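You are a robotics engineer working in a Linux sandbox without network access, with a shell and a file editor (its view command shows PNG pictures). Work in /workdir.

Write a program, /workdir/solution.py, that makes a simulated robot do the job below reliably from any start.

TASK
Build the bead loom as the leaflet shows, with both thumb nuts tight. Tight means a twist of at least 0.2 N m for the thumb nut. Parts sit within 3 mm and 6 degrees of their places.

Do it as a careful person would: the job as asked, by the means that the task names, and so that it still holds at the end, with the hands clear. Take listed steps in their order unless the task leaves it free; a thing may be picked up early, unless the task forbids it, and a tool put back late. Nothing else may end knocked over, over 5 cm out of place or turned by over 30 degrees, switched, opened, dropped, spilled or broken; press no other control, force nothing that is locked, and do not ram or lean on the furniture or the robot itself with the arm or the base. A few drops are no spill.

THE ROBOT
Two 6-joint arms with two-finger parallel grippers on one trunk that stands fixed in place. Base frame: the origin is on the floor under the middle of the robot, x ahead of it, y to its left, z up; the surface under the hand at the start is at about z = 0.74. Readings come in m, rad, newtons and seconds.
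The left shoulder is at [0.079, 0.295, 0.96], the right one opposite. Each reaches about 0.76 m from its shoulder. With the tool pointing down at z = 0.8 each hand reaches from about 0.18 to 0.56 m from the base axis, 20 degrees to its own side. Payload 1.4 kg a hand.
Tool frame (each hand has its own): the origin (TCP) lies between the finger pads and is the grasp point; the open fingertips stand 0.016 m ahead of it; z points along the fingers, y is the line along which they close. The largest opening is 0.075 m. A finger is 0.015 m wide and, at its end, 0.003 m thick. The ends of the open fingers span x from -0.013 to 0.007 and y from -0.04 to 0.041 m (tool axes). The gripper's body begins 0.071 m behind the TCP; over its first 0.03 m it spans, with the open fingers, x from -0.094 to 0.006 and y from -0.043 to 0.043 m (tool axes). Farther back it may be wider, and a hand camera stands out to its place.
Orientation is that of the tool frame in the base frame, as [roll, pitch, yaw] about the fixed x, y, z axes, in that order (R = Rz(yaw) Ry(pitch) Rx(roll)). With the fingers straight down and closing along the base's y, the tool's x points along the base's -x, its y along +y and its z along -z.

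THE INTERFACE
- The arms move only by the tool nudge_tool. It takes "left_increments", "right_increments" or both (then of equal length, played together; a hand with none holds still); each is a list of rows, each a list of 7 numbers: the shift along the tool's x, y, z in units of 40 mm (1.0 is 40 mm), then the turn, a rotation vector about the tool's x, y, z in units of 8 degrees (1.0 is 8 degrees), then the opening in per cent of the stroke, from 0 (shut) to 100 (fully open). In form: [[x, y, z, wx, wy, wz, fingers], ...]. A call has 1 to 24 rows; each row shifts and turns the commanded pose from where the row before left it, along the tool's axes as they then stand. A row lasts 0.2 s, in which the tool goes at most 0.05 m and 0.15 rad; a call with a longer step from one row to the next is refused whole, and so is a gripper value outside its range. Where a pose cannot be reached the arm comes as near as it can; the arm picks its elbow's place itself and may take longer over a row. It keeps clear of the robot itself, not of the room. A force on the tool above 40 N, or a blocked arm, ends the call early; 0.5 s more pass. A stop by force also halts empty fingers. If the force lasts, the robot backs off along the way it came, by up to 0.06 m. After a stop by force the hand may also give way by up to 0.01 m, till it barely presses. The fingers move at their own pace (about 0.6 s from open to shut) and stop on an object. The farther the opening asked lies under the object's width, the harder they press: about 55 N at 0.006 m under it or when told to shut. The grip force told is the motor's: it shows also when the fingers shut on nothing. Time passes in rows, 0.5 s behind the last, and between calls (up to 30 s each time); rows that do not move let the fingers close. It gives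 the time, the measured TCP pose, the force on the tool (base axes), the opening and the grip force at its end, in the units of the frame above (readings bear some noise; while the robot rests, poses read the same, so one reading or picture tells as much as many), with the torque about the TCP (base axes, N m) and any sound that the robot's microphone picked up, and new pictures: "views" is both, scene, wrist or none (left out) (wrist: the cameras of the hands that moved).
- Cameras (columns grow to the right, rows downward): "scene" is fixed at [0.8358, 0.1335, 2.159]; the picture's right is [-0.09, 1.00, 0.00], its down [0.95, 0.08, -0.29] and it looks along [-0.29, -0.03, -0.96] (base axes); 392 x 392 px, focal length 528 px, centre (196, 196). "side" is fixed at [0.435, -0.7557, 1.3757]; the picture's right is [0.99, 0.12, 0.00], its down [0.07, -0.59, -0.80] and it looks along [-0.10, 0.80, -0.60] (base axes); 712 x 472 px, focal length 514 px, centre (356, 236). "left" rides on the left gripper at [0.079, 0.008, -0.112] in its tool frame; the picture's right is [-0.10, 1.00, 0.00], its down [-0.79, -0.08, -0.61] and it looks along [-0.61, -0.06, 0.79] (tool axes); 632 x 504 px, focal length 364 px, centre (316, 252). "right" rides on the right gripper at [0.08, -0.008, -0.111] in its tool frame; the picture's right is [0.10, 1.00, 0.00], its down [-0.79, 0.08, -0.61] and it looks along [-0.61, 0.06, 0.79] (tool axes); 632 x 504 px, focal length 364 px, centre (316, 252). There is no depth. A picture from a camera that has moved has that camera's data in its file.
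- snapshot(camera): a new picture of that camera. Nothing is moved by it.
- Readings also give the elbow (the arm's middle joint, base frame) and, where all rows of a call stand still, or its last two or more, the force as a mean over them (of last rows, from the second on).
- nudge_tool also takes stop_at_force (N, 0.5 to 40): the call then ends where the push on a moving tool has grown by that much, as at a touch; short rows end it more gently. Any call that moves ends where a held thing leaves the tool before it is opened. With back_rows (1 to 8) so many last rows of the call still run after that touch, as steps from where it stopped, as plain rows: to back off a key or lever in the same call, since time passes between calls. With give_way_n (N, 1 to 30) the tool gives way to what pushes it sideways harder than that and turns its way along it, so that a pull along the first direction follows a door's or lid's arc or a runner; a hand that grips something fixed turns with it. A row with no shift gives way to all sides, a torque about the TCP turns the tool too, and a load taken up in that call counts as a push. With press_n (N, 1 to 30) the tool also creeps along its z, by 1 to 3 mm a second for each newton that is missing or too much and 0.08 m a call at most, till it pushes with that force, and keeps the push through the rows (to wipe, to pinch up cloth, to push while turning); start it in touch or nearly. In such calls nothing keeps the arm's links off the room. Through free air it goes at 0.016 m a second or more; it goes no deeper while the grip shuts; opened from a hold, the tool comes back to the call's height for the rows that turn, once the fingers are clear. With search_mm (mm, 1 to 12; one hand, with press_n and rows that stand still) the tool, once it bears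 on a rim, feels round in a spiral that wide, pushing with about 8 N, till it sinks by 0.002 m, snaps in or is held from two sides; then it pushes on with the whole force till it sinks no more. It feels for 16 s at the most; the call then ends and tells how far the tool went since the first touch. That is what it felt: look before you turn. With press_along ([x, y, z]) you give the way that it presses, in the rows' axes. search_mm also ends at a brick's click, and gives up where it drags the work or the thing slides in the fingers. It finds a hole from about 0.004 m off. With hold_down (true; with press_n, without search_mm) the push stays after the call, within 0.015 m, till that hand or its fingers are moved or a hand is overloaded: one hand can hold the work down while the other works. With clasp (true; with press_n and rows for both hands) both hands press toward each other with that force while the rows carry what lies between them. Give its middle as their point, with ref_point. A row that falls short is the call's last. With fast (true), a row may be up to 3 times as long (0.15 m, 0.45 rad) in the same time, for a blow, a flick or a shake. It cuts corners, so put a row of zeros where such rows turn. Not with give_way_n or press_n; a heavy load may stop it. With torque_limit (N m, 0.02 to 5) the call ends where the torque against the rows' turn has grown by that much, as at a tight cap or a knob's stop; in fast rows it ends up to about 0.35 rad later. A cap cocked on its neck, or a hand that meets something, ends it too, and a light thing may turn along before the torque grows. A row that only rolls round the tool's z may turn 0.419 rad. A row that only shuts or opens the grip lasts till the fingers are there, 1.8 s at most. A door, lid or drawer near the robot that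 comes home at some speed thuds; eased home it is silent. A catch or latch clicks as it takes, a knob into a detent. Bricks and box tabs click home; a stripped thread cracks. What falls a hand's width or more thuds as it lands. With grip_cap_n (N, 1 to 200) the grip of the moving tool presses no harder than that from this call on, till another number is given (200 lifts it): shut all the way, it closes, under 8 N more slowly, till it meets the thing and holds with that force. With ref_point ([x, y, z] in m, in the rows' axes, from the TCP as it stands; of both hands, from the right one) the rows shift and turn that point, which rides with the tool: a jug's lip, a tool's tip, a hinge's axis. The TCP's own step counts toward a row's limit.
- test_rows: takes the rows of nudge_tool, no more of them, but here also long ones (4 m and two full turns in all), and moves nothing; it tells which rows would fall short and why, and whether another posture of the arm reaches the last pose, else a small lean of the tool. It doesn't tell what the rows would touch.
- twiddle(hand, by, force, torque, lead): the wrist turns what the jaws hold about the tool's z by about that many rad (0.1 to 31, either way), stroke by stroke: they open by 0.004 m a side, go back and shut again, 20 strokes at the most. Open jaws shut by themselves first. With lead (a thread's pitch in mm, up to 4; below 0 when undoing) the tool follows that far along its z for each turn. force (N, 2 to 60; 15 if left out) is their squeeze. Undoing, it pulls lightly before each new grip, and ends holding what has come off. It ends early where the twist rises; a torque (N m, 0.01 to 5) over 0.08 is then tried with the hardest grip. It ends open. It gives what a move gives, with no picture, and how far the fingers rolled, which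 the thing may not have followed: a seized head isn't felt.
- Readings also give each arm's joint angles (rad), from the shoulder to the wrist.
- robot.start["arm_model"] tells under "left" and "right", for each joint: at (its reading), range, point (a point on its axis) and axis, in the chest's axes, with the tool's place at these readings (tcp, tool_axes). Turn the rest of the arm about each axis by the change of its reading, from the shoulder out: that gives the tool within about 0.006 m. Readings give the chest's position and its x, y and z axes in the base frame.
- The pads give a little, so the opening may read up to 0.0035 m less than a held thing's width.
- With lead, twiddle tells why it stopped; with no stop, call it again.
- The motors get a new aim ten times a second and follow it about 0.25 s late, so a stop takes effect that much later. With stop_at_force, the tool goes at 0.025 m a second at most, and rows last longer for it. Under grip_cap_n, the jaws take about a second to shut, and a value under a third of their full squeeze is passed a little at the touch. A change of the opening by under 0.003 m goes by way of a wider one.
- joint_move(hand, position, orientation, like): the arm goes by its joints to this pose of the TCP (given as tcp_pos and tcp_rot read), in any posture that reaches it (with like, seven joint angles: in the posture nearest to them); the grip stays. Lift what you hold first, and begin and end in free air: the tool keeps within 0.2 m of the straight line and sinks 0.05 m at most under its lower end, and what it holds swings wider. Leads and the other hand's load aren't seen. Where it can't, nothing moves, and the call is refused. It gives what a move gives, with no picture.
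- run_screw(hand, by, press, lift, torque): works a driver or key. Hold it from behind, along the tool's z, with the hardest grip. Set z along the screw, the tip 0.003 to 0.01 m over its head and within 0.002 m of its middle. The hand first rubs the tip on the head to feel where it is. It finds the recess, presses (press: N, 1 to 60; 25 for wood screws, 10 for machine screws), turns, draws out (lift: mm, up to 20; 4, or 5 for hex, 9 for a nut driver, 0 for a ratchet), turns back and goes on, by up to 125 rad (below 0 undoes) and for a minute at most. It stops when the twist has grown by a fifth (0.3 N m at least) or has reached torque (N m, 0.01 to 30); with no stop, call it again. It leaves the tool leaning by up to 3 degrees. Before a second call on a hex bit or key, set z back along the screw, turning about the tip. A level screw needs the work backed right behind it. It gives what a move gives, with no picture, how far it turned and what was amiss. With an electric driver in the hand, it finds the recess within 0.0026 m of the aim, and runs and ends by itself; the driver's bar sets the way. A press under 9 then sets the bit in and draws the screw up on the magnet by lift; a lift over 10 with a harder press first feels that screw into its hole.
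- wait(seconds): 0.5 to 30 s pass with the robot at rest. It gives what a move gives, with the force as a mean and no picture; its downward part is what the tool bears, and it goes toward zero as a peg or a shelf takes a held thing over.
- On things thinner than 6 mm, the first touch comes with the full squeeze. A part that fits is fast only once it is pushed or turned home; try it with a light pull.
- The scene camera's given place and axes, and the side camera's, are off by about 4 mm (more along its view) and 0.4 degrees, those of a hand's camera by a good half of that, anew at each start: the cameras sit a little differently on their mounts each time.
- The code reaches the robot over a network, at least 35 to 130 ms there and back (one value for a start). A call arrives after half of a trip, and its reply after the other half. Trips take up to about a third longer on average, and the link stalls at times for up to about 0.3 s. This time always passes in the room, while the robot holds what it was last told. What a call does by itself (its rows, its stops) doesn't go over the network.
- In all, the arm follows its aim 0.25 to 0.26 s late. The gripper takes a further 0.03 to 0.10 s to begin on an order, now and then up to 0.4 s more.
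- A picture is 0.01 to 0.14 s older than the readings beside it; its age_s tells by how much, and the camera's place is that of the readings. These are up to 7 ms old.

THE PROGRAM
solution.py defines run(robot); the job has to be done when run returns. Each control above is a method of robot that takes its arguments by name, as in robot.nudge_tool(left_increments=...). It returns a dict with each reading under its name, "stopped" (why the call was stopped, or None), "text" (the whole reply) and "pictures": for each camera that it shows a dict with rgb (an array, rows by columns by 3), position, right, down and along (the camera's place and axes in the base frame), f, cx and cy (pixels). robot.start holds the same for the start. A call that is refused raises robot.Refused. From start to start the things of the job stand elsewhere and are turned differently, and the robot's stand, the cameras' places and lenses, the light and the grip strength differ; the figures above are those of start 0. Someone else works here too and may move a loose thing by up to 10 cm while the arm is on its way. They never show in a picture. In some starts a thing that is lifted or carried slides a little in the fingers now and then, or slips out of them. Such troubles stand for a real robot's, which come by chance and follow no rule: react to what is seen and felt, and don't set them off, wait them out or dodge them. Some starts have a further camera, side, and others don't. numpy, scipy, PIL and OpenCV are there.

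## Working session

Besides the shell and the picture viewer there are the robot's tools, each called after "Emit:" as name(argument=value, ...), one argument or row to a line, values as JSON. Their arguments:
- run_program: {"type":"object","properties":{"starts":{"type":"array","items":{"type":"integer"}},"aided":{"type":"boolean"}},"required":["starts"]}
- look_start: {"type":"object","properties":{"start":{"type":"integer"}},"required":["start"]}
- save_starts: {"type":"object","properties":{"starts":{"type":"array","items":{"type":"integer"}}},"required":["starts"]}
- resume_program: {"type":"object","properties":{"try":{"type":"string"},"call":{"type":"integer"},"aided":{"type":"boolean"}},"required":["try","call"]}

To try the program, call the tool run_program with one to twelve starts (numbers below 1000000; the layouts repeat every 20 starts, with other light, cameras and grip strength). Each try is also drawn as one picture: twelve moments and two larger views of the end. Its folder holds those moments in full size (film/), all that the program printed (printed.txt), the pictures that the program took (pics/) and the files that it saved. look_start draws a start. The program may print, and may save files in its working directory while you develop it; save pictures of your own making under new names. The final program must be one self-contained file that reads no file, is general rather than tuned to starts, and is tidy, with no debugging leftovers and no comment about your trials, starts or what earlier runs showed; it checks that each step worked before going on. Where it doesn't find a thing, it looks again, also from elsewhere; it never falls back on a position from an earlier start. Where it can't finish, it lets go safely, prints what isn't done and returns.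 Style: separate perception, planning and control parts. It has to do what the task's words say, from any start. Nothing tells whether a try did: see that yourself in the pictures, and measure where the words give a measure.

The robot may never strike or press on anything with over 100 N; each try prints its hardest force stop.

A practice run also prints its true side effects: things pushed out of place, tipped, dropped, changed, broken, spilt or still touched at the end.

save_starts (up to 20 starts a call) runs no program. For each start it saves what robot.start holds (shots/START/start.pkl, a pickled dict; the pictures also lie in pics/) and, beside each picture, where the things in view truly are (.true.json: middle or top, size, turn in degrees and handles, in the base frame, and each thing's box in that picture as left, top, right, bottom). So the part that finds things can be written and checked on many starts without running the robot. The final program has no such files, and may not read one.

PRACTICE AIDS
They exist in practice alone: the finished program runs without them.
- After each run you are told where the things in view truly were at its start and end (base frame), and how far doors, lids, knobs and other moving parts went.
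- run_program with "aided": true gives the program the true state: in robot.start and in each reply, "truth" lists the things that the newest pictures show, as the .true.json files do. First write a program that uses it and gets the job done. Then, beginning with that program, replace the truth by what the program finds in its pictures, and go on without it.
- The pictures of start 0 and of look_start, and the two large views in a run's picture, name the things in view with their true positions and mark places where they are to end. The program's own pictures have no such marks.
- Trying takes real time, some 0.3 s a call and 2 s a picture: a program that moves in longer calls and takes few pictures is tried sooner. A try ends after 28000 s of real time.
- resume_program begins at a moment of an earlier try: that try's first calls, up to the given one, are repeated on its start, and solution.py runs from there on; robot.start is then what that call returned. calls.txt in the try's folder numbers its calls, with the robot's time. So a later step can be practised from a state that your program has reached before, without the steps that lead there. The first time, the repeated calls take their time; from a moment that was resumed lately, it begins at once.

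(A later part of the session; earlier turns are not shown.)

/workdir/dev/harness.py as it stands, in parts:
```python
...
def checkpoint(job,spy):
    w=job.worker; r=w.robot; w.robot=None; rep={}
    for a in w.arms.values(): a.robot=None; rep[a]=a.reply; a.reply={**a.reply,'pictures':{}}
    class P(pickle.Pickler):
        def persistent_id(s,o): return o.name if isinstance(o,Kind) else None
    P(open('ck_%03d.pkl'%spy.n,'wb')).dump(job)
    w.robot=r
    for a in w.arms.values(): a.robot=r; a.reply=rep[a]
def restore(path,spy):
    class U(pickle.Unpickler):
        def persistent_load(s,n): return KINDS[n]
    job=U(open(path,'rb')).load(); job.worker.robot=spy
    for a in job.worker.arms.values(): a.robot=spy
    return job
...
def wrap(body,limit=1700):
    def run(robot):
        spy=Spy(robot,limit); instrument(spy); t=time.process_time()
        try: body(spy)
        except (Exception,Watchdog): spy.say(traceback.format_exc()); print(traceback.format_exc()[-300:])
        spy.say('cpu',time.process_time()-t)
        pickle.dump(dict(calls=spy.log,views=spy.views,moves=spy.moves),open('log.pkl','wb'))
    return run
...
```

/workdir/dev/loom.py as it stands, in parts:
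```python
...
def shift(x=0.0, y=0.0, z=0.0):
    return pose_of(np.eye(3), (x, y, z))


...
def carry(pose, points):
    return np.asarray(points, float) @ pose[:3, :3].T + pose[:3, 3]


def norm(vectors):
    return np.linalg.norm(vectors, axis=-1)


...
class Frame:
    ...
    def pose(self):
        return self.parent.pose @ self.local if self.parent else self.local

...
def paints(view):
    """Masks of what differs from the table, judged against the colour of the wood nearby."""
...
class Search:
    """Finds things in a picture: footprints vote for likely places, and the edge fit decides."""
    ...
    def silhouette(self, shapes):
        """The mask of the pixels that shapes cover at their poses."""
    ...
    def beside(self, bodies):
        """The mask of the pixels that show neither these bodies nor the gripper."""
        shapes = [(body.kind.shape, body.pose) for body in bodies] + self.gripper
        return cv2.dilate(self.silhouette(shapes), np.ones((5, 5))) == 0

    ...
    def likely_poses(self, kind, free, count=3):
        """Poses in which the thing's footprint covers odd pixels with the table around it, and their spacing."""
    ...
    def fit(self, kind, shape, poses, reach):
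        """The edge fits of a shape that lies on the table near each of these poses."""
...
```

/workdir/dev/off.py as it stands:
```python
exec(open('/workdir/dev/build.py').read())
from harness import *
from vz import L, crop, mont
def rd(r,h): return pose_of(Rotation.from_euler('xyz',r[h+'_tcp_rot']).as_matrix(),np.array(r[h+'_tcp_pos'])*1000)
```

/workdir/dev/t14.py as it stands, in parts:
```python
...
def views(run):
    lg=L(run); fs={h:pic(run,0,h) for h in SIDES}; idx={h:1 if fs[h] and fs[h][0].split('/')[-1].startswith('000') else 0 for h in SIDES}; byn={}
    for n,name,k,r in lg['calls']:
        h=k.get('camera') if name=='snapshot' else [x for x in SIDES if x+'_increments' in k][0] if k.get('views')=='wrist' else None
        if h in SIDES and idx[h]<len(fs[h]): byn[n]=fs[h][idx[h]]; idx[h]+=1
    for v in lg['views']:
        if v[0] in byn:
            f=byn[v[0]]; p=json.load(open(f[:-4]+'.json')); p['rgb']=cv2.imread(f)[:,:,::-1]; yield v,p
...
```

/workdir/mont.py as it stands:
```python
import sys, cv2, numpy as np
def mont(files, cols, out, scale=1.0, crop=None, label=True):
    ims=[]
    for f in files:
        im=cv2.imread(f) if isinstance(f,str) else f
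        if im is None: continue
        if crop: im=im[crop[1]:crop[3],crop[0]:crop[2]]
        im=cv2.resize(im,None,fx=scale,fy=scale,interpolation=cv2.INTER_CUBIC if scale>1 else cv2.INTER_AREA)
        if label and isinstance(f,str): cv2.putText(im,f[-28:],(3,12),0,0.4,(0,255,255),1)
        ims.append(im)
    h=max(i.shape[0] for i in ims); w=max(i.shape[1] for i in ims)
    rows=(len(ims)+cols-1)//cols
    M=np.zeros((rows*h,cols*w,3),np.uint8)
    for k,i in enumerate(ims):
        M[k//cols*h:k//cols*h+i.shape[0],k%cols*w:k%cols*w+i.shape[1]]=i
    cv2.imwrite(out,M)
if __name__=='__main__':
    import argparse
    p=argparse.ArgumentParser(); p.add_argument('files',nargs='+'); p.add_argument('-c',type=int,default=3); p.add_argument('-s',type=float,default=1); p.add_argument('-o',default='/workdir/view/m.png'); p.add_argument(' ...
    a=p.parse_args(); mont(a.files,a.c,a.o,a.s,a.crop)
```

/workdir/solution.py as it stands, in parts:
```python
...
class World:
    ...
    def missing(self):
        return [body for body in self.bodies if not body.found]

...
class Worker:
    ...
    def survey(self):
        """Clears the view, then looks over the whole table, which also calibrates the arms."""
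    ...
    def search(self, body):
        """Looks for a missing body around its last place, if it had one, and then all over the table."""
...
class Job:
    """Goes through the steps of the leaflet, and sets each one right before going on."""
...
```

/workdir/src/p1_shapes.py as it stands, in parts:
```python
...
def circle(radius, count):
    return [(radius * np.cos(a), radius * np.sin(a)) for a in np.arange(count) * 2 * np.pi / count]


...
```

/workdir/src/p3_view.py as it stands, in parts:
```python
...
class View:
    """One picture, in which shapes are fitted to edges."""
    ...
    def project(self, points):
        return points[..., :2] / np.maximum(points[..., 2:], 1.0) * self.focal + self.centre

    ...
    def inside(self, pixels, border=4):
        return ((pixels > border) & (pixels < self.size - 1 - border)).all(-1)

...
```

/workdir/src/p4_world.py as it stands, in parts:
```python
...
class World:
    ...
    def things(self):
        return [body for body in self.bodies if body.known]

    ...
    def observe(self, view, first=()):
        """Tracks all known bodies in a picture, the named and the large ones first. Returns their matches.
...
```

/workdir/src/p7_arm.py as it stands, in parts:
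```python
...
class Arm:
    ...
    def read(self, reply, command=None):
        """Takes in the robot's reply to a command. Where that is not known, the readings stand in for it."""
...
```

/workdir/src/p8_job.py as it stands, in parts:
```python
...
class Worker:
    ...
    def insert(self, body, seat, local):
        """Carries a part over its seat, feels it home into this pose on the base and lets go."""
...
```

Emit:
run_program(
  starts=[2000,2001,2002,2003,2004,2005,2006,2007,2008,2009],
)

```text
start 2000: the program ran to its end; ended at 1186 s after 515 calls; force stops 0; side effects: none; picture: runs/036_start2000/film.png
truly, at the start (base frame, m): loom base middle [0.484, 0.113, 0.766], turned -87.0 degrees; loom cheek middle [0.34, 0.316, 0.785], turned -28.0 degrees; loom cheek middle [0.318, 0.274, 0.785], turned -28.0 degrees; warp roller middle [0.477, 0.393, 0.76], turned -68.0 degrees; spring reed middle [0.496, 0.348, 0.76], turned -67.0 degrees; clamp bar middle [0.398, 0.493, 0.745], turned -55.0 degrees; teal thread spool middle [0.328, -0.241, 0.758], turned -130.0 degrees; loom cheek middle [0.388, -0.114, 0.785], turned -26.0 degrees; loom cheek middle [0.367, -0.157, 0.785], turned -26.0 degrees; warp roller middle [0.54, -0.146, 0.76], turned -113.0 degrees; spring reed middle [0.521, -0.191, 0.76], turned -113.0 degrees; clamp bar middle [0.444, -0.33, 0.745], turned 99.0 degrees; red thread spool middle [0.515, 0.507, 0.758], turned 176.0 degrees; thumb nut middle [0.593, 0.283, 0.747], turned -158.0 degrees; thumb nut middle [0.351, 0.13, 0.747], turned -156.0 degrees; cheek stand middle [0.337, 0.291, 0.748], turned -28.0 degrees
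truly, at the end (base frame, m): loom base middle [0.485, 0.113, 0.766], turned -87.0 degrees; loom cheek middle [0.445, -0.005, 0.787], turned -87.0 degrees; loom cheek middle [0.434, 0.227, 0.787], turned 93.0 degrees; warp roller middle [0.476, 0.259, 0.792], turned -87.0 degrees; spring reed middle [0.478, 0.223, 0.819], turned -87.0 degrees; clamp bar middle [0.481, 0.194, 0.775], turned -87.0 degrees; teal thread spool middle [0.483, 0.136, 0.776], turned -82.0 degrees; loom cheek middle [0.524, 0.231, 0.787], turned 93.0 degrees; loom cheek middle [0.535, -0.001, 0.787], turned -87.0 degrees; warp roller middle [0.492, -0.033, 0.792], turned -87.0 degrees; spring reed middle [0.488, 0.003, 0.819], turned -87.0 degrees; clamp bar middle [0.489, 0.031, 0.775], turned 93.0 degrees; red thread spool middle [0.485, 0.089, 0.776], turned 88.0 degrees; thumb nut middle [0.488, 0.031, 0.787], turned 125.0 degrees; thumb nut middle [0.481, 0.195, 0.787], turned 166.0 degrees; cheek stand middle [0.337, 0.291, 0.748], turned -28.0 degrees
Setback: the nut has moved.
Setback: stopped in row 9 (right hand): the held thing left the tool; the commanded pose is now the measured one.
The loom is built and both nuts are tight.

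start 2001: the program ran to its end; ended at 1057 s after 456 calls; force stops 0; side effects: none; picture: runs/036_start2001/film.png
truly, at the start (base frame, m): loom base middle [0.455, 0.099, 0.766], turned -93.0 degrees; loom cheek middle [0.352, 0.404, 0.785], turned -21.0 degrees; loom cheek middle [0.334, 0.359, 0.785], turned -21.0 degrees; warp roller middle [0.507, 0.401, 0.76], turned -114.0 degrees; spring reed middle [0.488, 0.356, 0.76], turned -114.0 degrees; clamp bar middle [0.412, 0.504, 0.745], turned 83.0 degrees; teal thread spool middle [0.599, 0.04, 0.758], turned -59.0 degrees; loom cheek middle [0.334, -0.142, 0.785], turned -15.0 degrees; loom cheek middle [0.322, -0.188, 0.785], turned -15.0 degrees; warp roller middle [0.503, -0.144, 0.76], turned -93.0 degrees; spring reed middle [0.5, -0.192, 0.76], turned -93.0 degrees; clamp bar middle [0.349, -0.313, 0.745], turned 175.0 degrees; red thread spool middle [0.591, 0.254, 0.758], turned -4.0 degrees; thumb nut middle [0.62, 0.171, 0.747], turned 67.0 degrees; thumb nut middle [0.549, -0.325, 0.747], turned 90.0 degrees; cheek stand middle [0.336, -0.167, 0.748], turned -15.0 degrees
truly, at the end (base frame, m): loom base middle [0.452, 0.1, 0.766], turned -94.0 degrees; loom cheek middle [0.399, -0.012, 0.787], turned -94.0 degrees; loom cheek middle [0.506, 0.213, 0.787], turned 86.0 degrees; warp roller middle [0.462, 0.246, 0.792], turned -94.0 degrees; spring reed middle [0.459, 0.21, 0.819], turned -94.0 degrees; clamp bar middle [0.458, 0.182, 0.775], turned 86.0 degrees; teal thread spool middle [0.454, 0.124, 0.776], turned -48.0 degrees; loom cheek middle [0.416, 0.219, 0.787], turned 86.0 degrees; loom cheek middle [0.488, -0.019, 0.787], turned -94.0 degrees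; warp roller middle [0.441, -0.045, 0.792], turned -94.0 degrees; spring reed middle [0.443, -0.009, 0.819], turned -94.0 degrees; clamp bar middle [0.446, 0.018, 0.775], turned -94.0 degrees; red thread spool middle [0.45, 0.076, 0.776], turned -68.0 degrees; thumb nut middle [0.458, 0.182, 0.787], turned -18.0 degrees; thumb nut middle [0.446, 0.018, 0.787], turned 91.0 degrees; cheek stand middle [0.352, 0.379, 0.748], turned -21.0 degrees
The loom is built and both nuts are tight.

start 2002: the program ran to its end; ended at 1456 s after 642 calls; force stops 0; side effects: none; picture: runs/036_start2002/film.png
truly, at the start (base frame, m): loom base middle [0.56, -0.043, 0.766], turned 5.0 degrees; loom cheek middle [0.485, 0.21, 0.785], turned -28.0 degrees; loom cheek middle [0.462, 0.168, 0.785], turned -28.0 degrees; warp roller middle [0.535, 0.343, 0.76], turned -113.0 degrees; spring reed middle [0.516, 0.298, 0.76], turned -113.0 degrees; clamp bar middle [0.37, 0.298, 0.745], turned 8.0 degrees; teal thread spool middle [0.363, -0.225, 0.758], turned 133.0 degrees; loom cheek middle [0.466, -0.208, 0.785], turned 0.0 degrees; loom cheek middle [0.466, -0.256, 0.785], turned 0.0 degrees; warp roller middle [0.647, -0.214, 0.76], turned -77.0 degrees; spring reed middle [0.657, -0.261, 0.76], turned -77.0 degrees; clamp bar middle [0.542, -0.292, 0.745], turned 1.0 degrees; red thread spool middle [0.639, 0.169, 0.758], turned 124.0 degrees; thumb nut middle [0.426, 0.339, 0.747], turned 163.0 degrees; thumb nut middle [0.469, -0.158, 0.747], turned 91.0 degrees; cheek stand middle [0.475, -0.232, 0.748], turned 0.0 degrees
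truly, at the end (base frame, m): loom base middle [0.493, 0.007, 0.766], turned 33.0 degrees; loom cheek middle [0.371, -0.017, 0.787], turned -147.0 degrees; loom cheek middle [0.566, 0.108, 0.787], turned 33.0 degrees; warp roller middle [0.616, 0.086, 0.792], turned -147.0 degrees; spring reed middle [0.585, 0.067, 0.819], turned -147.0 degrees; clamp bar middle [0.562, 0.052, 0.775], turned 32.0 degrees; teal thread spool middle [0.512, 0.02, 0.776], turned -165.0 degrees; loom cheek middle [0.615, 0.032, 0.787], turned 32.0 degrees; loom cheek middle [0.419, -0.093, 0.787], turned -147.0 degrees; warp roller middle [0.37, -0.071, 0.792], turned 33.0 degrees; spring reed middle [0.401, -0.053, 0.819], turned 32.0 degrees; clamp bar middle [0.424, -0.037, 0.775], turned -147.0 degrees; red thread spool middle [0.473, -0.005, 0.776], turned 156.0 degrees; thumb nut middle [0.562, 0.051, 0.787], turned 67.0 degrees; thumb nut middle [0.424, -0.037, 0.787], turned -10.0 degrees; roller rest middle [0.525, 0.32, 0.751], turned -112.0 degrees
The loom is built and both nuts are tight.

start 2003: the program ran to its end; ended at 1301 s after 557 calls; force stops 0; side effects: none; picture: runs/036_start2003/film.png
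truly, at the start (base frame, m): loom base middle [0.515, 0.041, 0.766], turned -90.0 degrees; loom cheek middle [0.432, 0.337, 0.785], turned -10.0 degrees; loom cheek middle [0.424, 0.289, 0.785], turned -10.0 degrees; warp roller middle [0.621, 0.316, 0.76], turned -93.0 degrees; spring reed middle [0.619, 0.268, 0.76], turned -93.0 degrees; clamp bar middle [0.473, 0.463, 0.745], turned 150.0 degrees; teal thread spool middle [0.519, -0.406, 0.758], turned 138.0 degrees; loom cheek middle [0.403, -0.196, 0.785], turned 31.0 degrees; loom cheek middle [0.427, -0.237, 0.785], turned 31.0 degrees; warp roller middle [0.567, -0.237, 0.76], turned -64.0 degrees; spring reed middle [0.588, -0.281, 0.76], turned -64.0 degrees; clamp bar middle [0.385, -0.366, 0.745], turned -164.0 degrees; red thread spool middle [0.714, 0.409, 0.758], turned 160.0 degrees; thumb nut middle [0.319, 0.356, 0.747], turned 161.0 degrees; thumb nut middle [0.653, -0.077, 0.747], turned -160.0 degrees; cheek stand middle [0.423, -0.212, 0.748], turned 31.0 degrees
truly, at the end (base frame, m): loom base middle [0.514, 0.041, 0.766], turned -90.0 degrees; loom cheek middle [0.56, -0.075, 0.787], turned -90.0 degrees; loom cheek middle [0.468, 0.157, 0.787], turned 90.0 degrees; warp roller middle [0.513, 0.187, 0.792], turned -90.0 degrees; spring reed middle [0.512, 0.151, 0.819], turned -90.0 degrees; clamp bar middle [0.513, 0.123, 0.775], turned 90.0 degrees; teal thread spool middle [0.514, 0.065, 0.776], turned -161.0 degrees; loom cheek middle [0.558, 0.158, 0.787], turned 90.0 degrees; loom cheek middle [0.47, -0.076, 0.787], turned -90.0 degrees; warp roller middle [0.514, -0.105, 0.792], turned -89.0 degrees; spring reed middle [0.514, -0.069, 0.819], turned -90.0 degrees; clamp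 bar middle [0.514, -0.042, 0.775], turned -90.0 degrees; red thread spool middle [0.515, 0.017, 0.776], turned 160.0 degrees; thumb nut middle [0.515, -0.041, 0.787], turned 5.0 degrees; thumb nut middle [0.513, 0.123, 0.787], turned 163.0 degrees; cheek stand middle [0.437, 0.311, 0.748], turned -10.0 degrees
Setback: the bar is not where it was.
The loom is built and both nuts are tight.

start 2004: the program ran to its end; ended at 1104 s after 475 calls; force stops 0; side effects: none; picture: runs/036_start2004/film.png
truly, at the start (base frame, m): loom base middle [0.471, 0.048, 0.766], turned -85.0 degrees; loom cheek middle [0.326, 0.337, 0.785], turned -3.0 degrees; loom cheek middle [0.324, 0.289, 0.785], turned -3.0 degrees; warp roller middle [0.541, 0.323, 0.76], turned -86.0 degrees; spring reed middle [0.544, 0.275, 0.76], turned -86.0 degrees; clamp bar middle [0.528, 0.401, 0.745], turned 75.0 degrees; teal thread spool middle [0.416, -0.388, 0.758], turned -78.0 degrees; loom cheek middle [0.388, -0.171, 0.785], turned -3.0 degrees; loom cheek middle [0.385, -0.219, 0.785], turned -3.0 degrees; warp roller middle [0.595, -0.204, 0.76], turned -92.0 degrees; spring reed middle [0.593, -0.253, 0.76], turned -92.0 degrees; clamp bar middle [0.46, -0.295, 0.745], turned 99.0 degrees; red thread spool middle [0.306, 0.152, 0.758], turned 0.0 degrees; thumb nut middle [0.583, 0.0, 0.747], turned 54.0 degrees; thumb nut middle [0.346, -0.298, 0.747], turned -3.0 degrees; cheek stand middle [0.334, 0.313, 0.748], turned -3.0 degrees
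truly, at the end (base frame, m): loom base middle [0.469, 0.048, 0.766], turned -85.0 degrees; loom cheek middle [0.414, 0.16, 0.787], turned 94.0 degrees; loom cheek middle [0.504, 0.167, 0.787], turned 95.0 degrees; warp roller middle [0.457, 0.194, 0.792], turned -85.0 degrees; spring reed middle [0.459, 0.158, 0.819], turned -85.0 degrees; clamp bar middle [0.462, 0.131, 0.775], turned 95.0 degrees; teal thread spool middle [0.466, 0.072, 0.776], turned -27.0 degrees; loom cheek middle [0.433, -0.071, 0.787], turned -85.0 degrees; loom cheek middle [0.523, -0.063, 0.787], turned -85.0 degrees; warp roller middle [0.481, -0.097, 0.792], turned -85.0 degrees; spring reed middle [0.476, -0.061, 0.819], turned -85.0 degrees; clamp bar middle [0.475, -0.034, 0.775], turned 95.0 degrees; red thread spool middle [0.47, 0.025, 0.776], turned 5.0 degrees; thumb nut middle [0.462, 0.13, 0.787], turned 5.0 degrees; thumb nut middle [0.475, -0.033, 0.787], turned -41.0 degrees; cheek stand middle [0.334, 0.313, 0.748], turned -3.0 degrees
The loom is built and both nuts are tight.

start 2005: the program ran to its end; ended at 1646 s after 652 calls; force stops 0; side effects: none; picture: runs/036_start2005/film.png
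truly, at the start (base frame, m): loom base middle [0.525, 0.019, 0.766], turned 95.0 degrees; loom cheek middle [0.393, 0.358, 0.785], turned -23.0 degrees; loom cheek middle [0.374, 0.314, 0.785], turned -23.0 degrees; warp roller middle [0.626, 0.311, 0.76], turned -107.0 degrees; spring reed middle [0.612, 0.265, 0.76], turned -107.0 degrees; clamp bar middle [0.654, 0.426, 0.745], turned 82.0 degrees; teal thread spool middle [0.632, -0.392, 0.758], turned 124.0 degrees; loom cheek middle [0.321, -0.148, 0.785], turned 6.0 degrees; loom cheek middle [0.326, -0.196, 0.785], turned 6.0 degrees; warp roller middle [0.454, -0.249, 0.76], turned -57.0 degrees; spring reed middle [0.48, -0.29, 0.76], turned -57.0 degrees; clamp bar middle [0.304, -0.422, 0.745], turned 167.0 degrees; red thread spool middle [0.296, 0.444, 0.758], turned -53.0 degrees; thumb nut middle [0.313, 0.207, 0.747], turned -142.0 degrees; thumb nut middle [0.405, -0.087, 0.747], turned 80.0 degrees; cheek stand middle [0.332, -0.171, 0.748], turned 6.0 degrees
truly, at the end (base frame, m): loom base middle [0.524, 0.019, 0.766], turned 95.0 degrees; loom cheek middle [0.489, -0.101, 0.787], turned -85.0 degrees; loom cheek middle [0.469, 0.131, 0.787], turned 94.0 degrees; warp roller middle [0.511, 0.165, 0.792], turned -85.0 degrees; spring reed middle [0.513, 0.128, 0.819], turned -85.0 degrees; clamp bar middle [0.516, 0.101, 0.775], turned 96.0 degrees; teal thread spool middle [0.522, 0.043, 0.776], turned 174.0 degrees; loom cheek middle [0.558, 0.139, 0.787], turned 95.0 degrees; loom cheek middle [0.578, -0.093, 0.787], turned -85.0 degrees; warp roller middle [0.535, -0.127, 0.792], turned -85.0 degrees; spring reed middle [0.532, -0.091, 0.819], turned -85.0 degrees; clamp bar middle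 [0.53, -0.063, 0.775], turned -85.0 degrees; red thread spool middle [0.296, 0.444, 0.758], turned -53.0 degrees; thumb nut middle [0.531, -0.063, 0.787], turned 131.0 degrees; thumb nut middle [0.517, 0.101, 0.787], turned 32.0 degrees; cheek stand middle [0.392, 0.333, 0.748], turned -23.0 degrees
Setback: the bar is not where it was.
Setback: the red spool is nowhere to be seen.
Setback: the red spool is nowhere to be seen.
Setback: the red spool is nowhere to be seen.
Setback: the red spool is nowhere to be seen.
Setback: the red spool is nowhere to be seen.
Setback: the red spool is nowhere to be seen.
Setback: the red spool is nowhere to be seen.
Setback: the red spool is nowhere to be seen.
Setback: the red spool is nowhere to be seen.
Setback: the red spool is nowhere to be seen.
Setback: the red spool is nowhere to be seen.
Setback: the red spool is nowhere to be seen.
Not done: red spool

start 2006: the program ran to its end; ended at 1097 s after 485 calls; force stops 0; side effects: none; picture: runs/036_start2006/film.png
truly, at the start (base frame, m): loom base middle [0.515, 0.035, 0.766], turned 91.0 degrees; loom cheek middle [0.342, 0.232, 0.785], turned -3.0 degrees; loom cheek middle [0.34, 0.184, 0.785], turned -3.0 degrees; warp roller middle [0.519, 0.349, 0.76], turned -69.0 degrees; spring reed middle [0.536, 0.304, 0.76], turned -69.0 degrees; clamp bar middle [0.408, 0.444, 0.745], turned -11.0 degrees; teal thread spool middle [0.443, -0.389, 0.758], turned 121.0 degrees; loom cheek middle [0.335, -0.127, 0.785], turned 10.0 degrees; loom cheek middle [0.344, -0.175, 0.785], turned 10.0 degrees; warp roller middle [0.569, -0.254, 0.76], turned -102.0 degrees; spring reed middle [0.559, -0.301, 0.76], turned -102.0 degrees; clamp bar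 middle [0.404, -0.266, 0.745], turned 115.0 degrees; red thread spool middle [0.588, 0.483, 0.758], turned 162.0 degrees; thumb nut middle [0.38, -0.036, 0.747], turned -104.0 degrees; thumb nut middle [0.279, -0.263, 0.747], turned -91.0 degrees; cheek stand middle [0.348, -0.149, 0.748], turned 10.0 degrees
truly, at the end (base frame, m): loom base middle [0.512, 0.034, 0.766], turned 90.0 degrees; loom cheek middle [0.466, 0.15, 0.787], turned 90.0 degrees; loom cheek middle [0.557, -0.081, 0.787], turned -90.0 degrees; warp roller middle [0.51, 0.181, 0.792], turned -90.0 degrees; spring reed middle [0.51, 0.145, 0.819], turned -90.0 degrees; clamp bar middle [0.511, 0.116, 0.775], turned -90.0 degrees; teal thread spool middle [0.511, 0.058, 0.776], turned -177.0 degrees; loom cheek middle [0.556, 0.151, 0.787], turned 90.0 degrees; loom cheek middle [0.468, -0.082, 0.787], turned -89.0 degrees; warp roller middle [0.512, -0.112, 0.792], turned -90.0 degrees; spring reed middle [0.511, -0.076, 0.819], turned -90.0 degrees; clamp bar middle [0.512, -0.048, 0.775], turned 88.0 degrees; red thread spool middle [0.512, 0.01, 0.776], turned 87.0 degrees; thumb nut middle [0.511, 0.116, 0.787], turned -127.0 degrees; thumb nut middle [0.512, -0.048, 0.787], turned -171.0 degrees; cheek stand middle [0.35, 0.207, 0.748], turned -3.0 degrees
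The loom is built and both nuts are tight.

start 2007: the program ran to its end; ended at 1082 s after 469 calls; force stops 0; side effects: none; picture: runs/036_start2007/film.png
truly, at the start (base frame, m): loom base middle [0.499, -0.001, 0.766], turned -90.0 degrees; loom cheek middle [0.389, 0.276, 0.785], turned -22.0 degrees; loom cheek middle [0.371, 0.231, 0.785], turned -22.0 degrees; warp roller middle [0.55, 0.306, 0.76], turned -75.0 degrees; spring reed middle [0.563, 0.26, 0.76], turned -75.0 degrees; clamp bar middle [0.338, 0.395, 0.745], turned -135.0 degrees; teal thread spool middle [0.347, -0.479, 0.758], turned -157.0 degrees; loom cheek middle [0.404, -0.245, 0.785], turned -16.0 degrees; loom cheek middle [0.391, -0.291, 0.785], turned -16.0 degrees; warp roller middle [0.557, -0.284, 0.76], turned -77.0 degrees; spring reed middle [0.568, -0.332, 0.76], turned -77.0 degrees; clamp bar middle [0.336, -0.384, 0.745], turned -93.0 degrees; red thread spool middle [0.655, 0.386, 0.758], turned 113.0 degrees; thumb nut middle [0.294, 0.132, 0.747], turned 55.0 degrees; thumb nut middle [0.371, 0.044, 0.747], turned 125.0 degrees; cheek stand middle [0.388, 0.25, 0.748], turned -22.0 degrees
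truly, at the end (base frame, m): loom base middle [0.497, -0.001, 0.766], turned -90.0 degrees; loom cheek middle [0.452, 0.115, 0.787], turned 90.0 degrees; loom cheek middle [0.542, 0.115, 0.787], turned 90.0 degrees; warp roller middle [0.496, 0.145, 0.792], turned -90.0 degrees; spring reed middle [0.496, 0.109, 0.819], turned -90.0 degrees; clamp bar middle [0.497, 0.08, 0.775], turned -91.0 degrees; teal thread spool middle [0.497, 0.023, 0.776], turned -97.0 degrees; loom cheek middle [0.542, -0.117, 0.787], turned -90.0 degrees; loom cheek middle [0.452, -0.117, 0.787], turned -90.0 degrees; warp roller middle [0.496, -0.148, 0.792], turned -90.0 degrees; spring reed middle [0.496, -0.112, 0.819], turned -90.0 degrees; clamp bar middle [0.497, -0.083, 0.775], turned -90.0 degrees; red thread spool middle [0.497, -0.025, 0.776], turned 99.0 degrees; thumb nut middle [0.497, -0.083, 0.787], turned -39.0 degrees; thumb nut middle [0.497, 0.081, 0.787], turned 103.0 degrees; cheek stand middle [0.407, -0.27, 0.748], turned -16.0 degrees
The loom is built and both nuts are tight.

start 2008: the program ran to its end; ended at 1325 s after 568 calls; force stops 0; side effects: none; picture: runs/036_start2008/film.png
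truly, at the start (base frame, m): loom base middle [0.522, 0.033, 0.766], turned -89.0 degrees; loom cheek middle [0.422, 0.355, 0.785], turned -10.0 degrees; loom cheek middle [0.414, 0.308, 0.785], turned -10.0 degrees; warp roller middle [0.602, 0.322, 0.76], turned -122.0 degrees; spring reed middle [0.577, 0.281, 0.76], turned -122.0 degrees; clamp bar middle [0.342, 0.223, 0.745], turned -168.0 degrees; teal thread spool middle [0.542, -0.39, 0.758], turned 79.0 degrees; loom cheek middle [0.401, -0.215, 0.785], turned 25.0 degrees; loom cheek middle [0.421, -0.258, 0.785], turned 25.0 degrees; warp roller middle [0.605, -0.227, 0.76], turned -103.0 degrees; spring reed middle [0.594, -0.274, 0.76], turned -103.0 degrees; clamp bar middle [0.389, -0.342, 0.745], turned 95.0 degrees; red thread spool middle [0.539, 0.416, 0.758], turned 125.0 degrees; thumb nut middle [0.415, 0.207, 0.747], turned 99.0 degrees; thumb nut middle [0.395, 0.124, 0.747], turned -121.0 degrees; cheek stand middle [0.427, 0.33, 0.748], turned -10.0 degrees
truly, at the end (base frame, m): loom base middle [0.519, 0.034, 0.766], turned -89.0 degrees; loom cheek middle [0.471, 0.149, 0.787], turned 91.0 degrees; loom cheek middle [0.566, -0.081, 0.787], turned -88.0 degrees; warp roller middle [0.514, 0.18, 0.792], turned -89.0 degrees; spring reed middle [0.515, 0.144, 0.819], turned -89.0 degrees; clamp bar middle [0.516, 0.117, 0.775], turned -89.0 degrees; teal thread spool middle [0.518, 0.058, 0.776], turned 126.0 degrees; loom cheek middle [0.56, 0.151, 0.787], turned 91.0 degrees; loom cheek middle [0.476, -0.083, 0.787], turned -88.0 degrees; warp roller middle [0.523, -0.112, 0.792], turned -88.0 degrees; spring reed middle [0.52, -0.076, 0.819], turned -88.0 degrees; clamp bar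 middle [0.52, -0.048, 0.775], turned 92.0 degrees; red thread spool middle [0.519, 0.01, 0.776], turned 67.0 degrees; thumb nut middle [0.516, 0.116, 0.787], turned 17.0 degrees; thumb nut middle [0.521, -0.048, 0.787], turned 160.0 degrees; cheek stand middle [0.427, 0.33, 0.748], turned -10.0 degrees
The loom is built and both nuts are tight.

start 2009: the program ran to its end; ended at 1166 s after 480 calls; force stops 0; side effects: none; picture: runs/036_start2009/film.png
truly, at the start (base frame, m): loom base middle [0.458, -0.063, 0.766], turned -94.0 degrees; loom cheek middle [0.409, 0.272, 0.785], turned -11.0 degrees; loom cheek middle [0.399, 0.225, 0.785], turned -11.0 degrees; warp roller middle [0.54, 0.256, 0.76], turned -96.0 degrees; spring reed middle [0.536, 0.208, 0.76], turned -96.0 degrees; clamp bar middle [0.315, 0.049, 0.745], turned 179.0 degrees; teal thread spool middle [0.459, -0.561, 0.758], turned -148.0 degrees; loom cheek middle [0.387, -0.336, 0.785], turned -6.0 degrees; loom cheek middle [0.382, -0.383, 0.785], turned -6.0 degrees; warp roller middle [0.574, -0.295, 0.76], turned -78.0 degrees; spring reed middle [0.584, -0.343, 0.76], turned -78.0 degrees; clamp bar middle [0.521, -0.437, 0.745], turned 137.0 degrees; red thread spool middle [0.354, 0.351, 0.758], turned -178.0 degrees; thumb nut middle [0.311, 0.24, 0.747], turned -19.0 degrees; thumb nut middle [0.382, -0.45, 0.747], turned -82.0 degrees; cheek stand middle [0.413, 0.247, 0.748], turned -11.0 degrees
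truly, at the end (base frame, m): loom base middle [0.457, -0.063, 0.766], turned -95.0 degrees; loom cheek middle [0.422, 0.056, 0.787], turned 85.0 degrees; loom cheek middle [0.511, 0.049, 0.787], turned 85.0 degrees; warp roller middle [0.468, 0.083, 0.792], turned -95.0 degrees; spring reed middle [0.466, 0.047, 0.819], turned -95.0 degrees; clamp bar middle [0.464, 0.019, 0.775], turned -94.0 degrees; teal thread spool middle [0.458, -0.039, 0.776], turned -94.0 degrees; loom cheek middle [0.493, -0.182, 0.787], turned -95.0 degrees; loom cheek middle [0.403, -0.175, 0.787], turned -94.0 degrees; warp roller middle [0.446, -0.209, 0.792], turned -94.0 degrees; spring reed middle [0.448, -0.173, 0.819], turned -95.0 degrees; clamp bar middle [0.451, -0.145, 0.775], turned 86.0 degrees; red thread spool middle [0.455, -0.087, 0.776], turned 162.0 degrees; thumb nut middle [0.464, 0.019, 0.787], turned -45.0 degrees; thumb nut middle [0.451, -0.145, 0.787], turned -96.0 degrees; cheek stand middle [0.393, -0.36, 0.748], turned -6.0 degrees
The loom is built and both nuts are tight.
```

```bash
cd /workdir && ls runs/036_start2005/pics | grep png | head -30 | tr '\n' ' '; python - <<'E'
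import sys,glob,json,cv2,numpy as np
sys.path.insert(0,'/workdir')
from mont import mont
ims=[]
for f in sorted(glob.glob('/workdir/runs/036_start2005/pics/*_left.json')):
    c=json.load(open(f)); p=np.array([.296,.444,.758])-c['position']; z=p@c['along']
    u=c['cx']+c['f']*(p@c['right'])/z; v=c['cy']+c['f']*(p@c['down'])/z
    if z>0 and 20<u<610 and 20<v<400 and np.linalg.norm(p)<.42:
        im=cv2.imread(f[:-4]+'png'); cv2.putText(im,f[-14:],(4,14),0,.5,(255,0,255)); cv2.circle(im,(int(u),int(v)),45,(255,0,255)); ims.append(im); print(f[-14:],int(u),int(v),end='; ')
mont(ims[:6],3,'/workdir/view/m.png')
E
```

```text
000_left.png 000_right.png 000_scene.png 000_side.png 003_scene.png 004_left.png 006_left.png 007_left.png 009_left.png 011_left.png 014_left.png 015_left.png 020_right.png 022_right.png 023_right.png 025_right.png 026_right.png 029_right.png 030_right.png 037_left.png 043_right.png 050_left.png 055_right.png 060_left.png 065_right.png 066_right.png 068_right.png 070_right.png 071_right.png 073_right.png /000_left.json 288 133; /014_left.json 305 58; /091_left.json 303 58; /179_left.json 533 42; /181_left.json 539 86; /183_left.json 543 129; /186_left.json 536 90; /651_left.json 303 58; /704_left.json 303 59; 
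```

View /workdir/view/m.png

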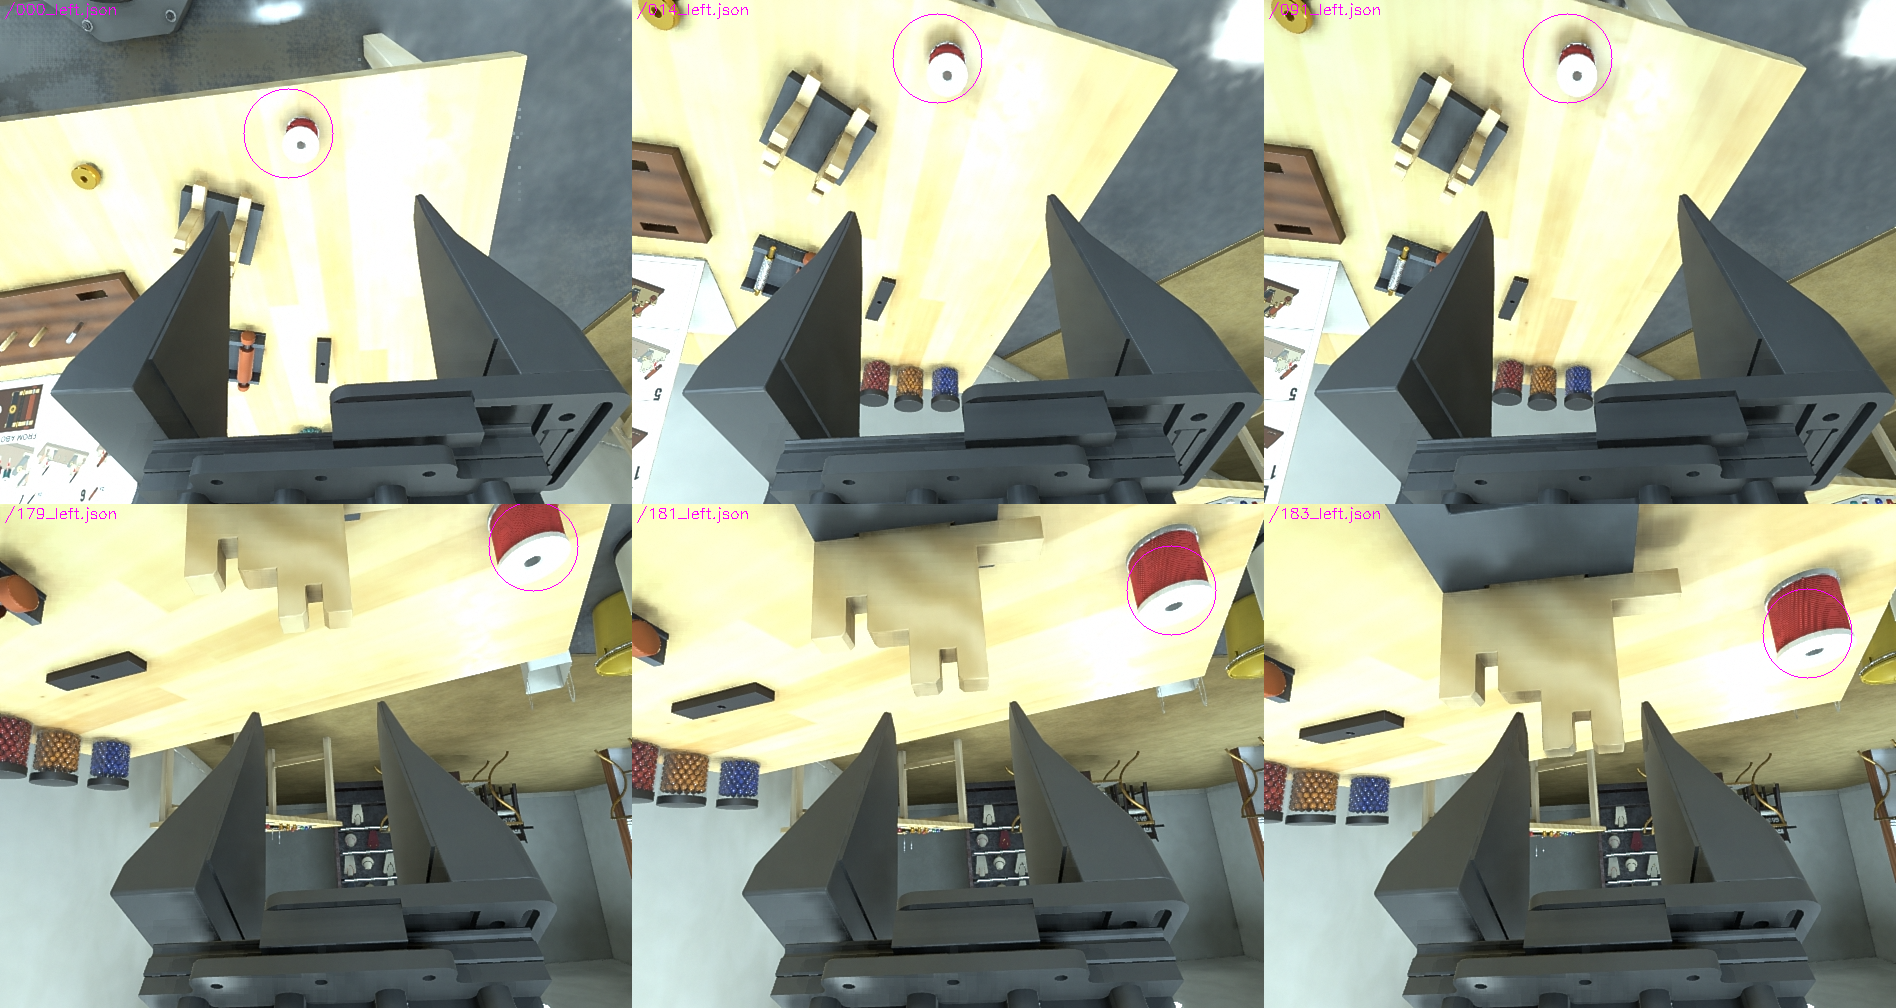

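```bash
cd /workdir && cat dev/t14.py | head -40; cat dev/t10.py; cat > dev/survey_stub.py <<'E'
import sys; sys.path.insert(0,'/workdir/dev')
from harness import *
def body(spy):
    job=Job(spy); job.worker.survey(); checkpoint(job,spy)
    print('missing after survey:',[b.kind.name for b in job.world.missing()])
    for b in job.world.missing():
        if not b.found: job.worker.search(b)
    print('missing after search:',[b.kind.name for b in job.world.missing()])
    checkpoint(job,spy)
run=wrap(body,3200)
E
cp dev/survey_stub.py solution.py
```

```text
from off import *
import glob,collections
def pic(run,n,h,off=0):
    f=glob.glob(f'/workdir/runs/{run}/pics/*_{h}.png'); return sorted(f)
def views(run):
    lg=L(run); fs={h:pic(run,0,h) for h in SIDES}; idx={h:1 if fs[h] and fs[h][0].split('/')[-1].startswith('000') else 0 for h in SIDES}; byn={}
    for n,name,k,r in lg['calls']:
        h=k.get('camera') if name=='snapshot' else [x for x in SIDES if x+'_increments' in k][0] if k.get('views')=='wrist' else None
        if h in SIDES and idx[h]<len(fs[h]): byn[n]=fs[h][idx[h]]; idx[h]+=1
    for v in lg['views']:
        if v[0] in byn:
            f=byn[v[0]]; p=json.load(open(f[:-4]+'.json')); p['rgb']=cv2.imread(f)[:,:,::-1]; yield v,p
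if __name__=='__main__':
  res=collections.defaultdict(list)
  for run in ['015_start4','015_start7','015_start12','015_start14','015_start16']:
    for (n,h,q,d,H,C,bs),p in views(run):
        if n>320 or run.endswith('4') and 226<n<400: continue
        w=World(); hand=w.hands[h]; hand.width=40
        for k,M in bs: w.add(KINDS[k]).put_on_table(M)
        cam=Frame(w.filter,None,C,np.zeros((6,6))); v=None
        for b in w.bodies:
            P=inverse(C)@b.pose; dist=norm(P[:3,3])
            if b.kind.name in('nut','bar','teal spool','red spool') and abs(b.pose[2,3]-740)<1 and dist<230:
                v=v or View(p,cam); sol=w.solids(v,b.pose,b.kind,[b])+[pl@inverse(inverse(C)@H@shift(y=s*20)) for s in(1,-1) for pl in Hand.FINGERS[s].planes]
                m=v.match(b.kind.shape,P,sol,spread(4,4,4,.1,.1,1))
                if m and m.count>60: res[b.kind.name[-5:]].append((unit(P[:3,3])@P[:3,:3]@m.twist[:3],m.score))
  for k,x in res.items(): x=np.array(x); print(k,len(x),'ray %.1f +- %.1f score %.2f'%(x[:,0].mean(),x[:,0].std(),x[:,1].mean()))
from off import *
LEAF={0:(688,84,15),1:(696,50,9),2:(795,-2,-3),3:(738,68,-8),9:(681,21,-9),10:(664,23,-3),13:(684,212,-1),15:(618,67,-3),18:(662,61,1),19:(729,68,-6)}
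def setup(s):
    w=World(); init_truth(w,s)
    if s in LEAF: w.bodies[1].put_on_table(shift(*LEAF[s][:2],TABLE)@turn(Z,LEAF[s][2]*DEG))
    w.mark_borders(); return w
if __name__=='__main__':
  for s in map(int,sys.argv[1:]):
    w=setup(s); out=[]; t=time.time()
    for _ in range(4):
        if remoteness(w.base.pose)<=612 or not choose_drag(w): break
        p,g=choose_drag(w); out.append('drag%s %.0f %s%.1f %.0fs'%(g[:2,3],np.degrees(np.arctan2(g[1,0],g[0,0])),p.hand.name[0],p.cost,time.time()-t))
        if g is not None: w.base.local=g; out.append('%.0f'%remoteness(w.base.pose))
    S=seats(w.base.pose)
    for i,seat in enumerate(S):
        free=[b for b in w.bodies if b.kind is seat.kind and b.parent is not w.base]
        b,p=choose_pick(w,free,[x for x in S[i:] if x.kind is seat.kind],Counter())
        out.append('%s%s%.1f'%(seat.kind.name[:2],p.hand.name[0].upper(),p.cost) if p else seat.kind.name[:2]+'---')
        if (not p or p.cost>6) and seat.kind in(BAR,NUT):
            r=choose_rake(w,b); out.append('rake(%s)'%(r and '%s %.1f %s tilt %.0f'%(r.hand.name[0],r.cost,r.pull[:2],np.degrees(np.arccos(-r.tool[2,2])))))
        if not p or p.cost>7:
            t1=time.time(); st=choose_stage(w,b,pick_plans(w,b).values(),seat); out.append('stage(%s %.0fs)'%(st and '%.1f'%st.cost,time.time()-t1))
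        w.seat(b,w.base,seat.local)
        if seat.kind is NUT:
            st=choose_strokes(w,b,w.base.pose@shift(z=-THREAD)@seat.local); out.append('[%s%d:%d]'%(st[0].name[0],st[1],st[2][0]-st[2][-1]) if st else '[---]')
    print(s,' '.join(out),'%.0fs'%(time.time()-t))
```

Emit:
run_program(
  starts=[2005],
  aided=true,
)

```text
start 2005: the program ran to its end; ended at 238 s after 75 calls; force stops 0; side effects: none; picture: runs/037_start2005/film.png
truly, at the start (base frame, m): loom base middle [0.525, 0.019, 0.766], turned 95.0 degrees; loom cheek middle [0.393, 0.358, 0.785], turned -23.0 degrees; loom cheek middle [0.374, 0.314, 0.785], turned -23.0 degrees; warp roller middle [0.626, 0.311, 0.76], turned -107.0 degrees; spring reed middle [0.612, 0.265, 0.76], turned -107.0 degrees; clamp bar middle [0.654, 0.426, 0.745], turned 82.0 degrees; teal thread spool middle [0.632, -0.392, 0.758], turned 124.0 degrees; loom cheek middle [0.321, -0.148, 0.785], turned 6.0 degrees; loom cheek middle [0.326, -0.196, 0.785], turned 6.0 degrees; warp roller middle [0.454, -0.249, 0.76], turned -57.0 degrees; spring reed middle [0.48, -0.29, 0.76], turned -57.0 degrees; clamp bar middle [0.304, -0.422, 0.745], turned 167.0 degrees; red thread spool middle [0.296, 0.444, 0.758], turned -53.0 degrees; thumb nut middle [0.313, 0.207, 0.747], turned -142.0 degrees; thumb nut middle [0.405, -0.087, 0.747], turned 80.0 degrees; cheek stand middle [0.332, -0.171, 0.748], turned 6.0 degrees
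truly, at the end (base frame, m): loom base middle [0.525, 0.019, 0.766], turned 95.0 degrees; loom cheek middle [0.393, 0.358, 0.785], turned -23.0 degrees; loom cheek middle [0.374, 0.314, 0.785], turned -23.0 degrees; warp roller middle [0.626, 0.311, 0.76], turned -107.0 degrees; spring reed middle [0.612, 0.265, 0.76], turned -107.0 degrees; clamp bar middle [0.654, 0.426, 0.745], turned 82.0 degrees; teal thread spool middle [0.632, -0.392, 0.758], turned 124.0 degrees; loom cheek middle [0.321, -0.148, 0.785], turned 6.0 degrees; loom cheek middle [0.326, -0.196, 0.785], turned 6.0 degrees; warp roller middle [0.454, -0.249, 0.76], turned -57.0 degrees; spring reed middle [0.48, -0.29, 0.76], turned -57.0 degrees; clamp bar middle [0.304, -0.422, 0.745], turned 167.0 degrees; red thread spool middle [0.296, 0.444, 0.758], turned -53.0 degrees; thumb nut middle [0.313, 0.207, 0.747], turned -142.0 degrees; thumb nut middle [0.405, -0.087, 0.747], turned 80.0 degrees; cheek stand middle [0.392, 0.333, 0.748], turned -23.0 degrees
missing after survey: ['red spool']
missing after search: ['red spool']
```

Emit:
save_starts(
  starts=[300,301,302,303,304,305,306,307,308,309,310,311,312,313,314,315,316,317,318,319],
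)

```text
shots/300: start.pkl, pics/000_scene.true.json, pics/000_right.true.json, pics/000_left.true.json, pics/000_side.true.json
shots/301: start.pkl, pics/000_scene.true.json, pics/000_right.true.json, pics/000_left.true.json, pics/000_side.true.json
shots/302: start.pkl, pics/000_scene.true.json, pics/000_right.true.json, pics/000_left.true.json, pics/000_side.true.json
shots/303: start.pkl, pics/000_scene.true.json, pics/000_right.true.json, pics/000_left.true.json, pics/000_side.true.json
shots/304: start.pkl, pics/000_scene.true.json, pics/000_right.true.json, pics/000_left.true.json, pics/000_side.true.json
shots/305: start.pkl, pics/000_scene.true.json, pics/000_right.true.json, pics/000_left.true.json, pics/000_side.true.json
shots/306: start.pkl, pics/000_scene.true.json, pics/000_right.true.json, pics/000_left.true.json, pics/000_side.true.json
shots/307: start.pkl, pics/000_scene.true.json, pics/000_right.true.json, pics/000_left.true.json, pics/000_side.true.json
shots/308: start.pkl, pics/000_scene.true.json, pics/000_right.true.json, pics/000_left.true.json, pics/000_side.true.json
shots/309: start.pkl, pics/000_scene.true.json, pics/000_right.true.json, pics/000_left.true.json, pics/000_side.true.json
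shots/310: start.pkl, pics/000_scene.true.json, pics/000_right.true.json, pics/000_left.true.json, pics/000_side.true.json
shots/311: start.pkl, pics/000_scene.true.json, pics/000_right.true.json, pics/000_left.true.json, pics/000_side.true.json
shots/312: start.pkl, pics/000_scene.true.json, pics/000_right.true.json, pics/000_left.true.json, pics/000_side.true.json
shots/313: start.pkl, pics/000_scene.true.json, pics/000_right.true.json, pics/000_left.true.json, pics/000_side.true.json
shots/314: start.pkl, pics/000_scene.true.json, pics/000_right.true.json, pics/000_left.true.json, pics/000_side.true.json
shots/315: start.pkl, pics/000_scene.true.json, pics/000_right.true.json, pics/000_left.true.json, pics/000_side.true.json
shots/316: start.pkl, pics/000_scene.true.json, pics/000_right.true.json, pics/000_left.true.json, pics/000_side.true.json
shots/317: start.pkl, pics/000_scene.true.json, pics/000_right.true.json, pics/000_left.true.json, pics/000_side.true.json
shots/318: start.pkl, pics/000_scene.true.json, pics/000_right.true.json, pics/000_left.true.json, pics/000_side.true.json
shots/319: start.pkl, pics/000_scene.true.json, pics/000_right.true.json, pics/000_left.true.json, pics/000_side.true.json
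```

```bash
cd /workdir && ls runs/037_start2005 && cat > dev/t65.py <<'E'
from t14 import *
run=sys.argv[1]; ck=sorted(glob.glob(f'/workdir/runs/{run}/ck_*'))[0]
job=restore(ck,None); w=job.world
body=[b for b in w.bodies if not b.found][0]; kind=body.kind
P=shift(296,444,740); ims=[]
for (n,h,q,d,H,C,bs,wd),p in views(run):
    hand=w.hands[h]; hand.read(q,d,wd); v=View(p,hand.camera); w.observe(v)
    px=v.project(carry(v.back,carry(P,kind.middle)))
    if not v.inside(px,10) or norm(carry(v.back,P[:3,3]))>570: continue
    s=Search(w,v); free=s.beside(w.things())
    poses,pitch=s.likely_poses(kind,free)
    cov=(s.silhouette([(kind.shape,P)])>0)&free
    print(n,h,px,'cand',[x[:2,3] for x in poses],{k:round(s.paints[k][cov].mean(),2) for k in('odd','white','red')},[(round(x.score,2),x.pose[:2,3]) for x in s.fit(kind,kind.shape,[P],5)])
    ims+= [np.uint8(np.clip(v.image[:,:,::-1],0,255)),np.uint8(np.dstack([s.paints['white'],s.paints['odd'],s.paints['red']])*255)]
mont(ims[:6],2,'/workdir/view/m.png')
E
cd dev && python t65.py 037_start2005
```

```text
calls.txt
ck_021.pkl
ck_075.pkl
film
film.png
log.pkl
log.txt
ov
pics
printed.txt
solution.py
10 left [313.2  69.9] cand [array([475.1, 419.9]), array([403.1, 424.1]), array([360.7, 428.4])] {'odd': np.float64(0.92), 'white': np.float64(0.72), 'red': np.float64(0.12)} [(np.float64(0.8), array([298.9, 441.5]))]
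65 left [312.7  70.6] cand [array([394.6, 419.9]), array([369.2, 419.9]), array([542.9, 411.4])] {'odd': np.float64(0.9), 'white': np.float64(0.71), 'red': np.float64(0.11)} [(np.float64(0.85), array([298.6, 441.4]))]
```

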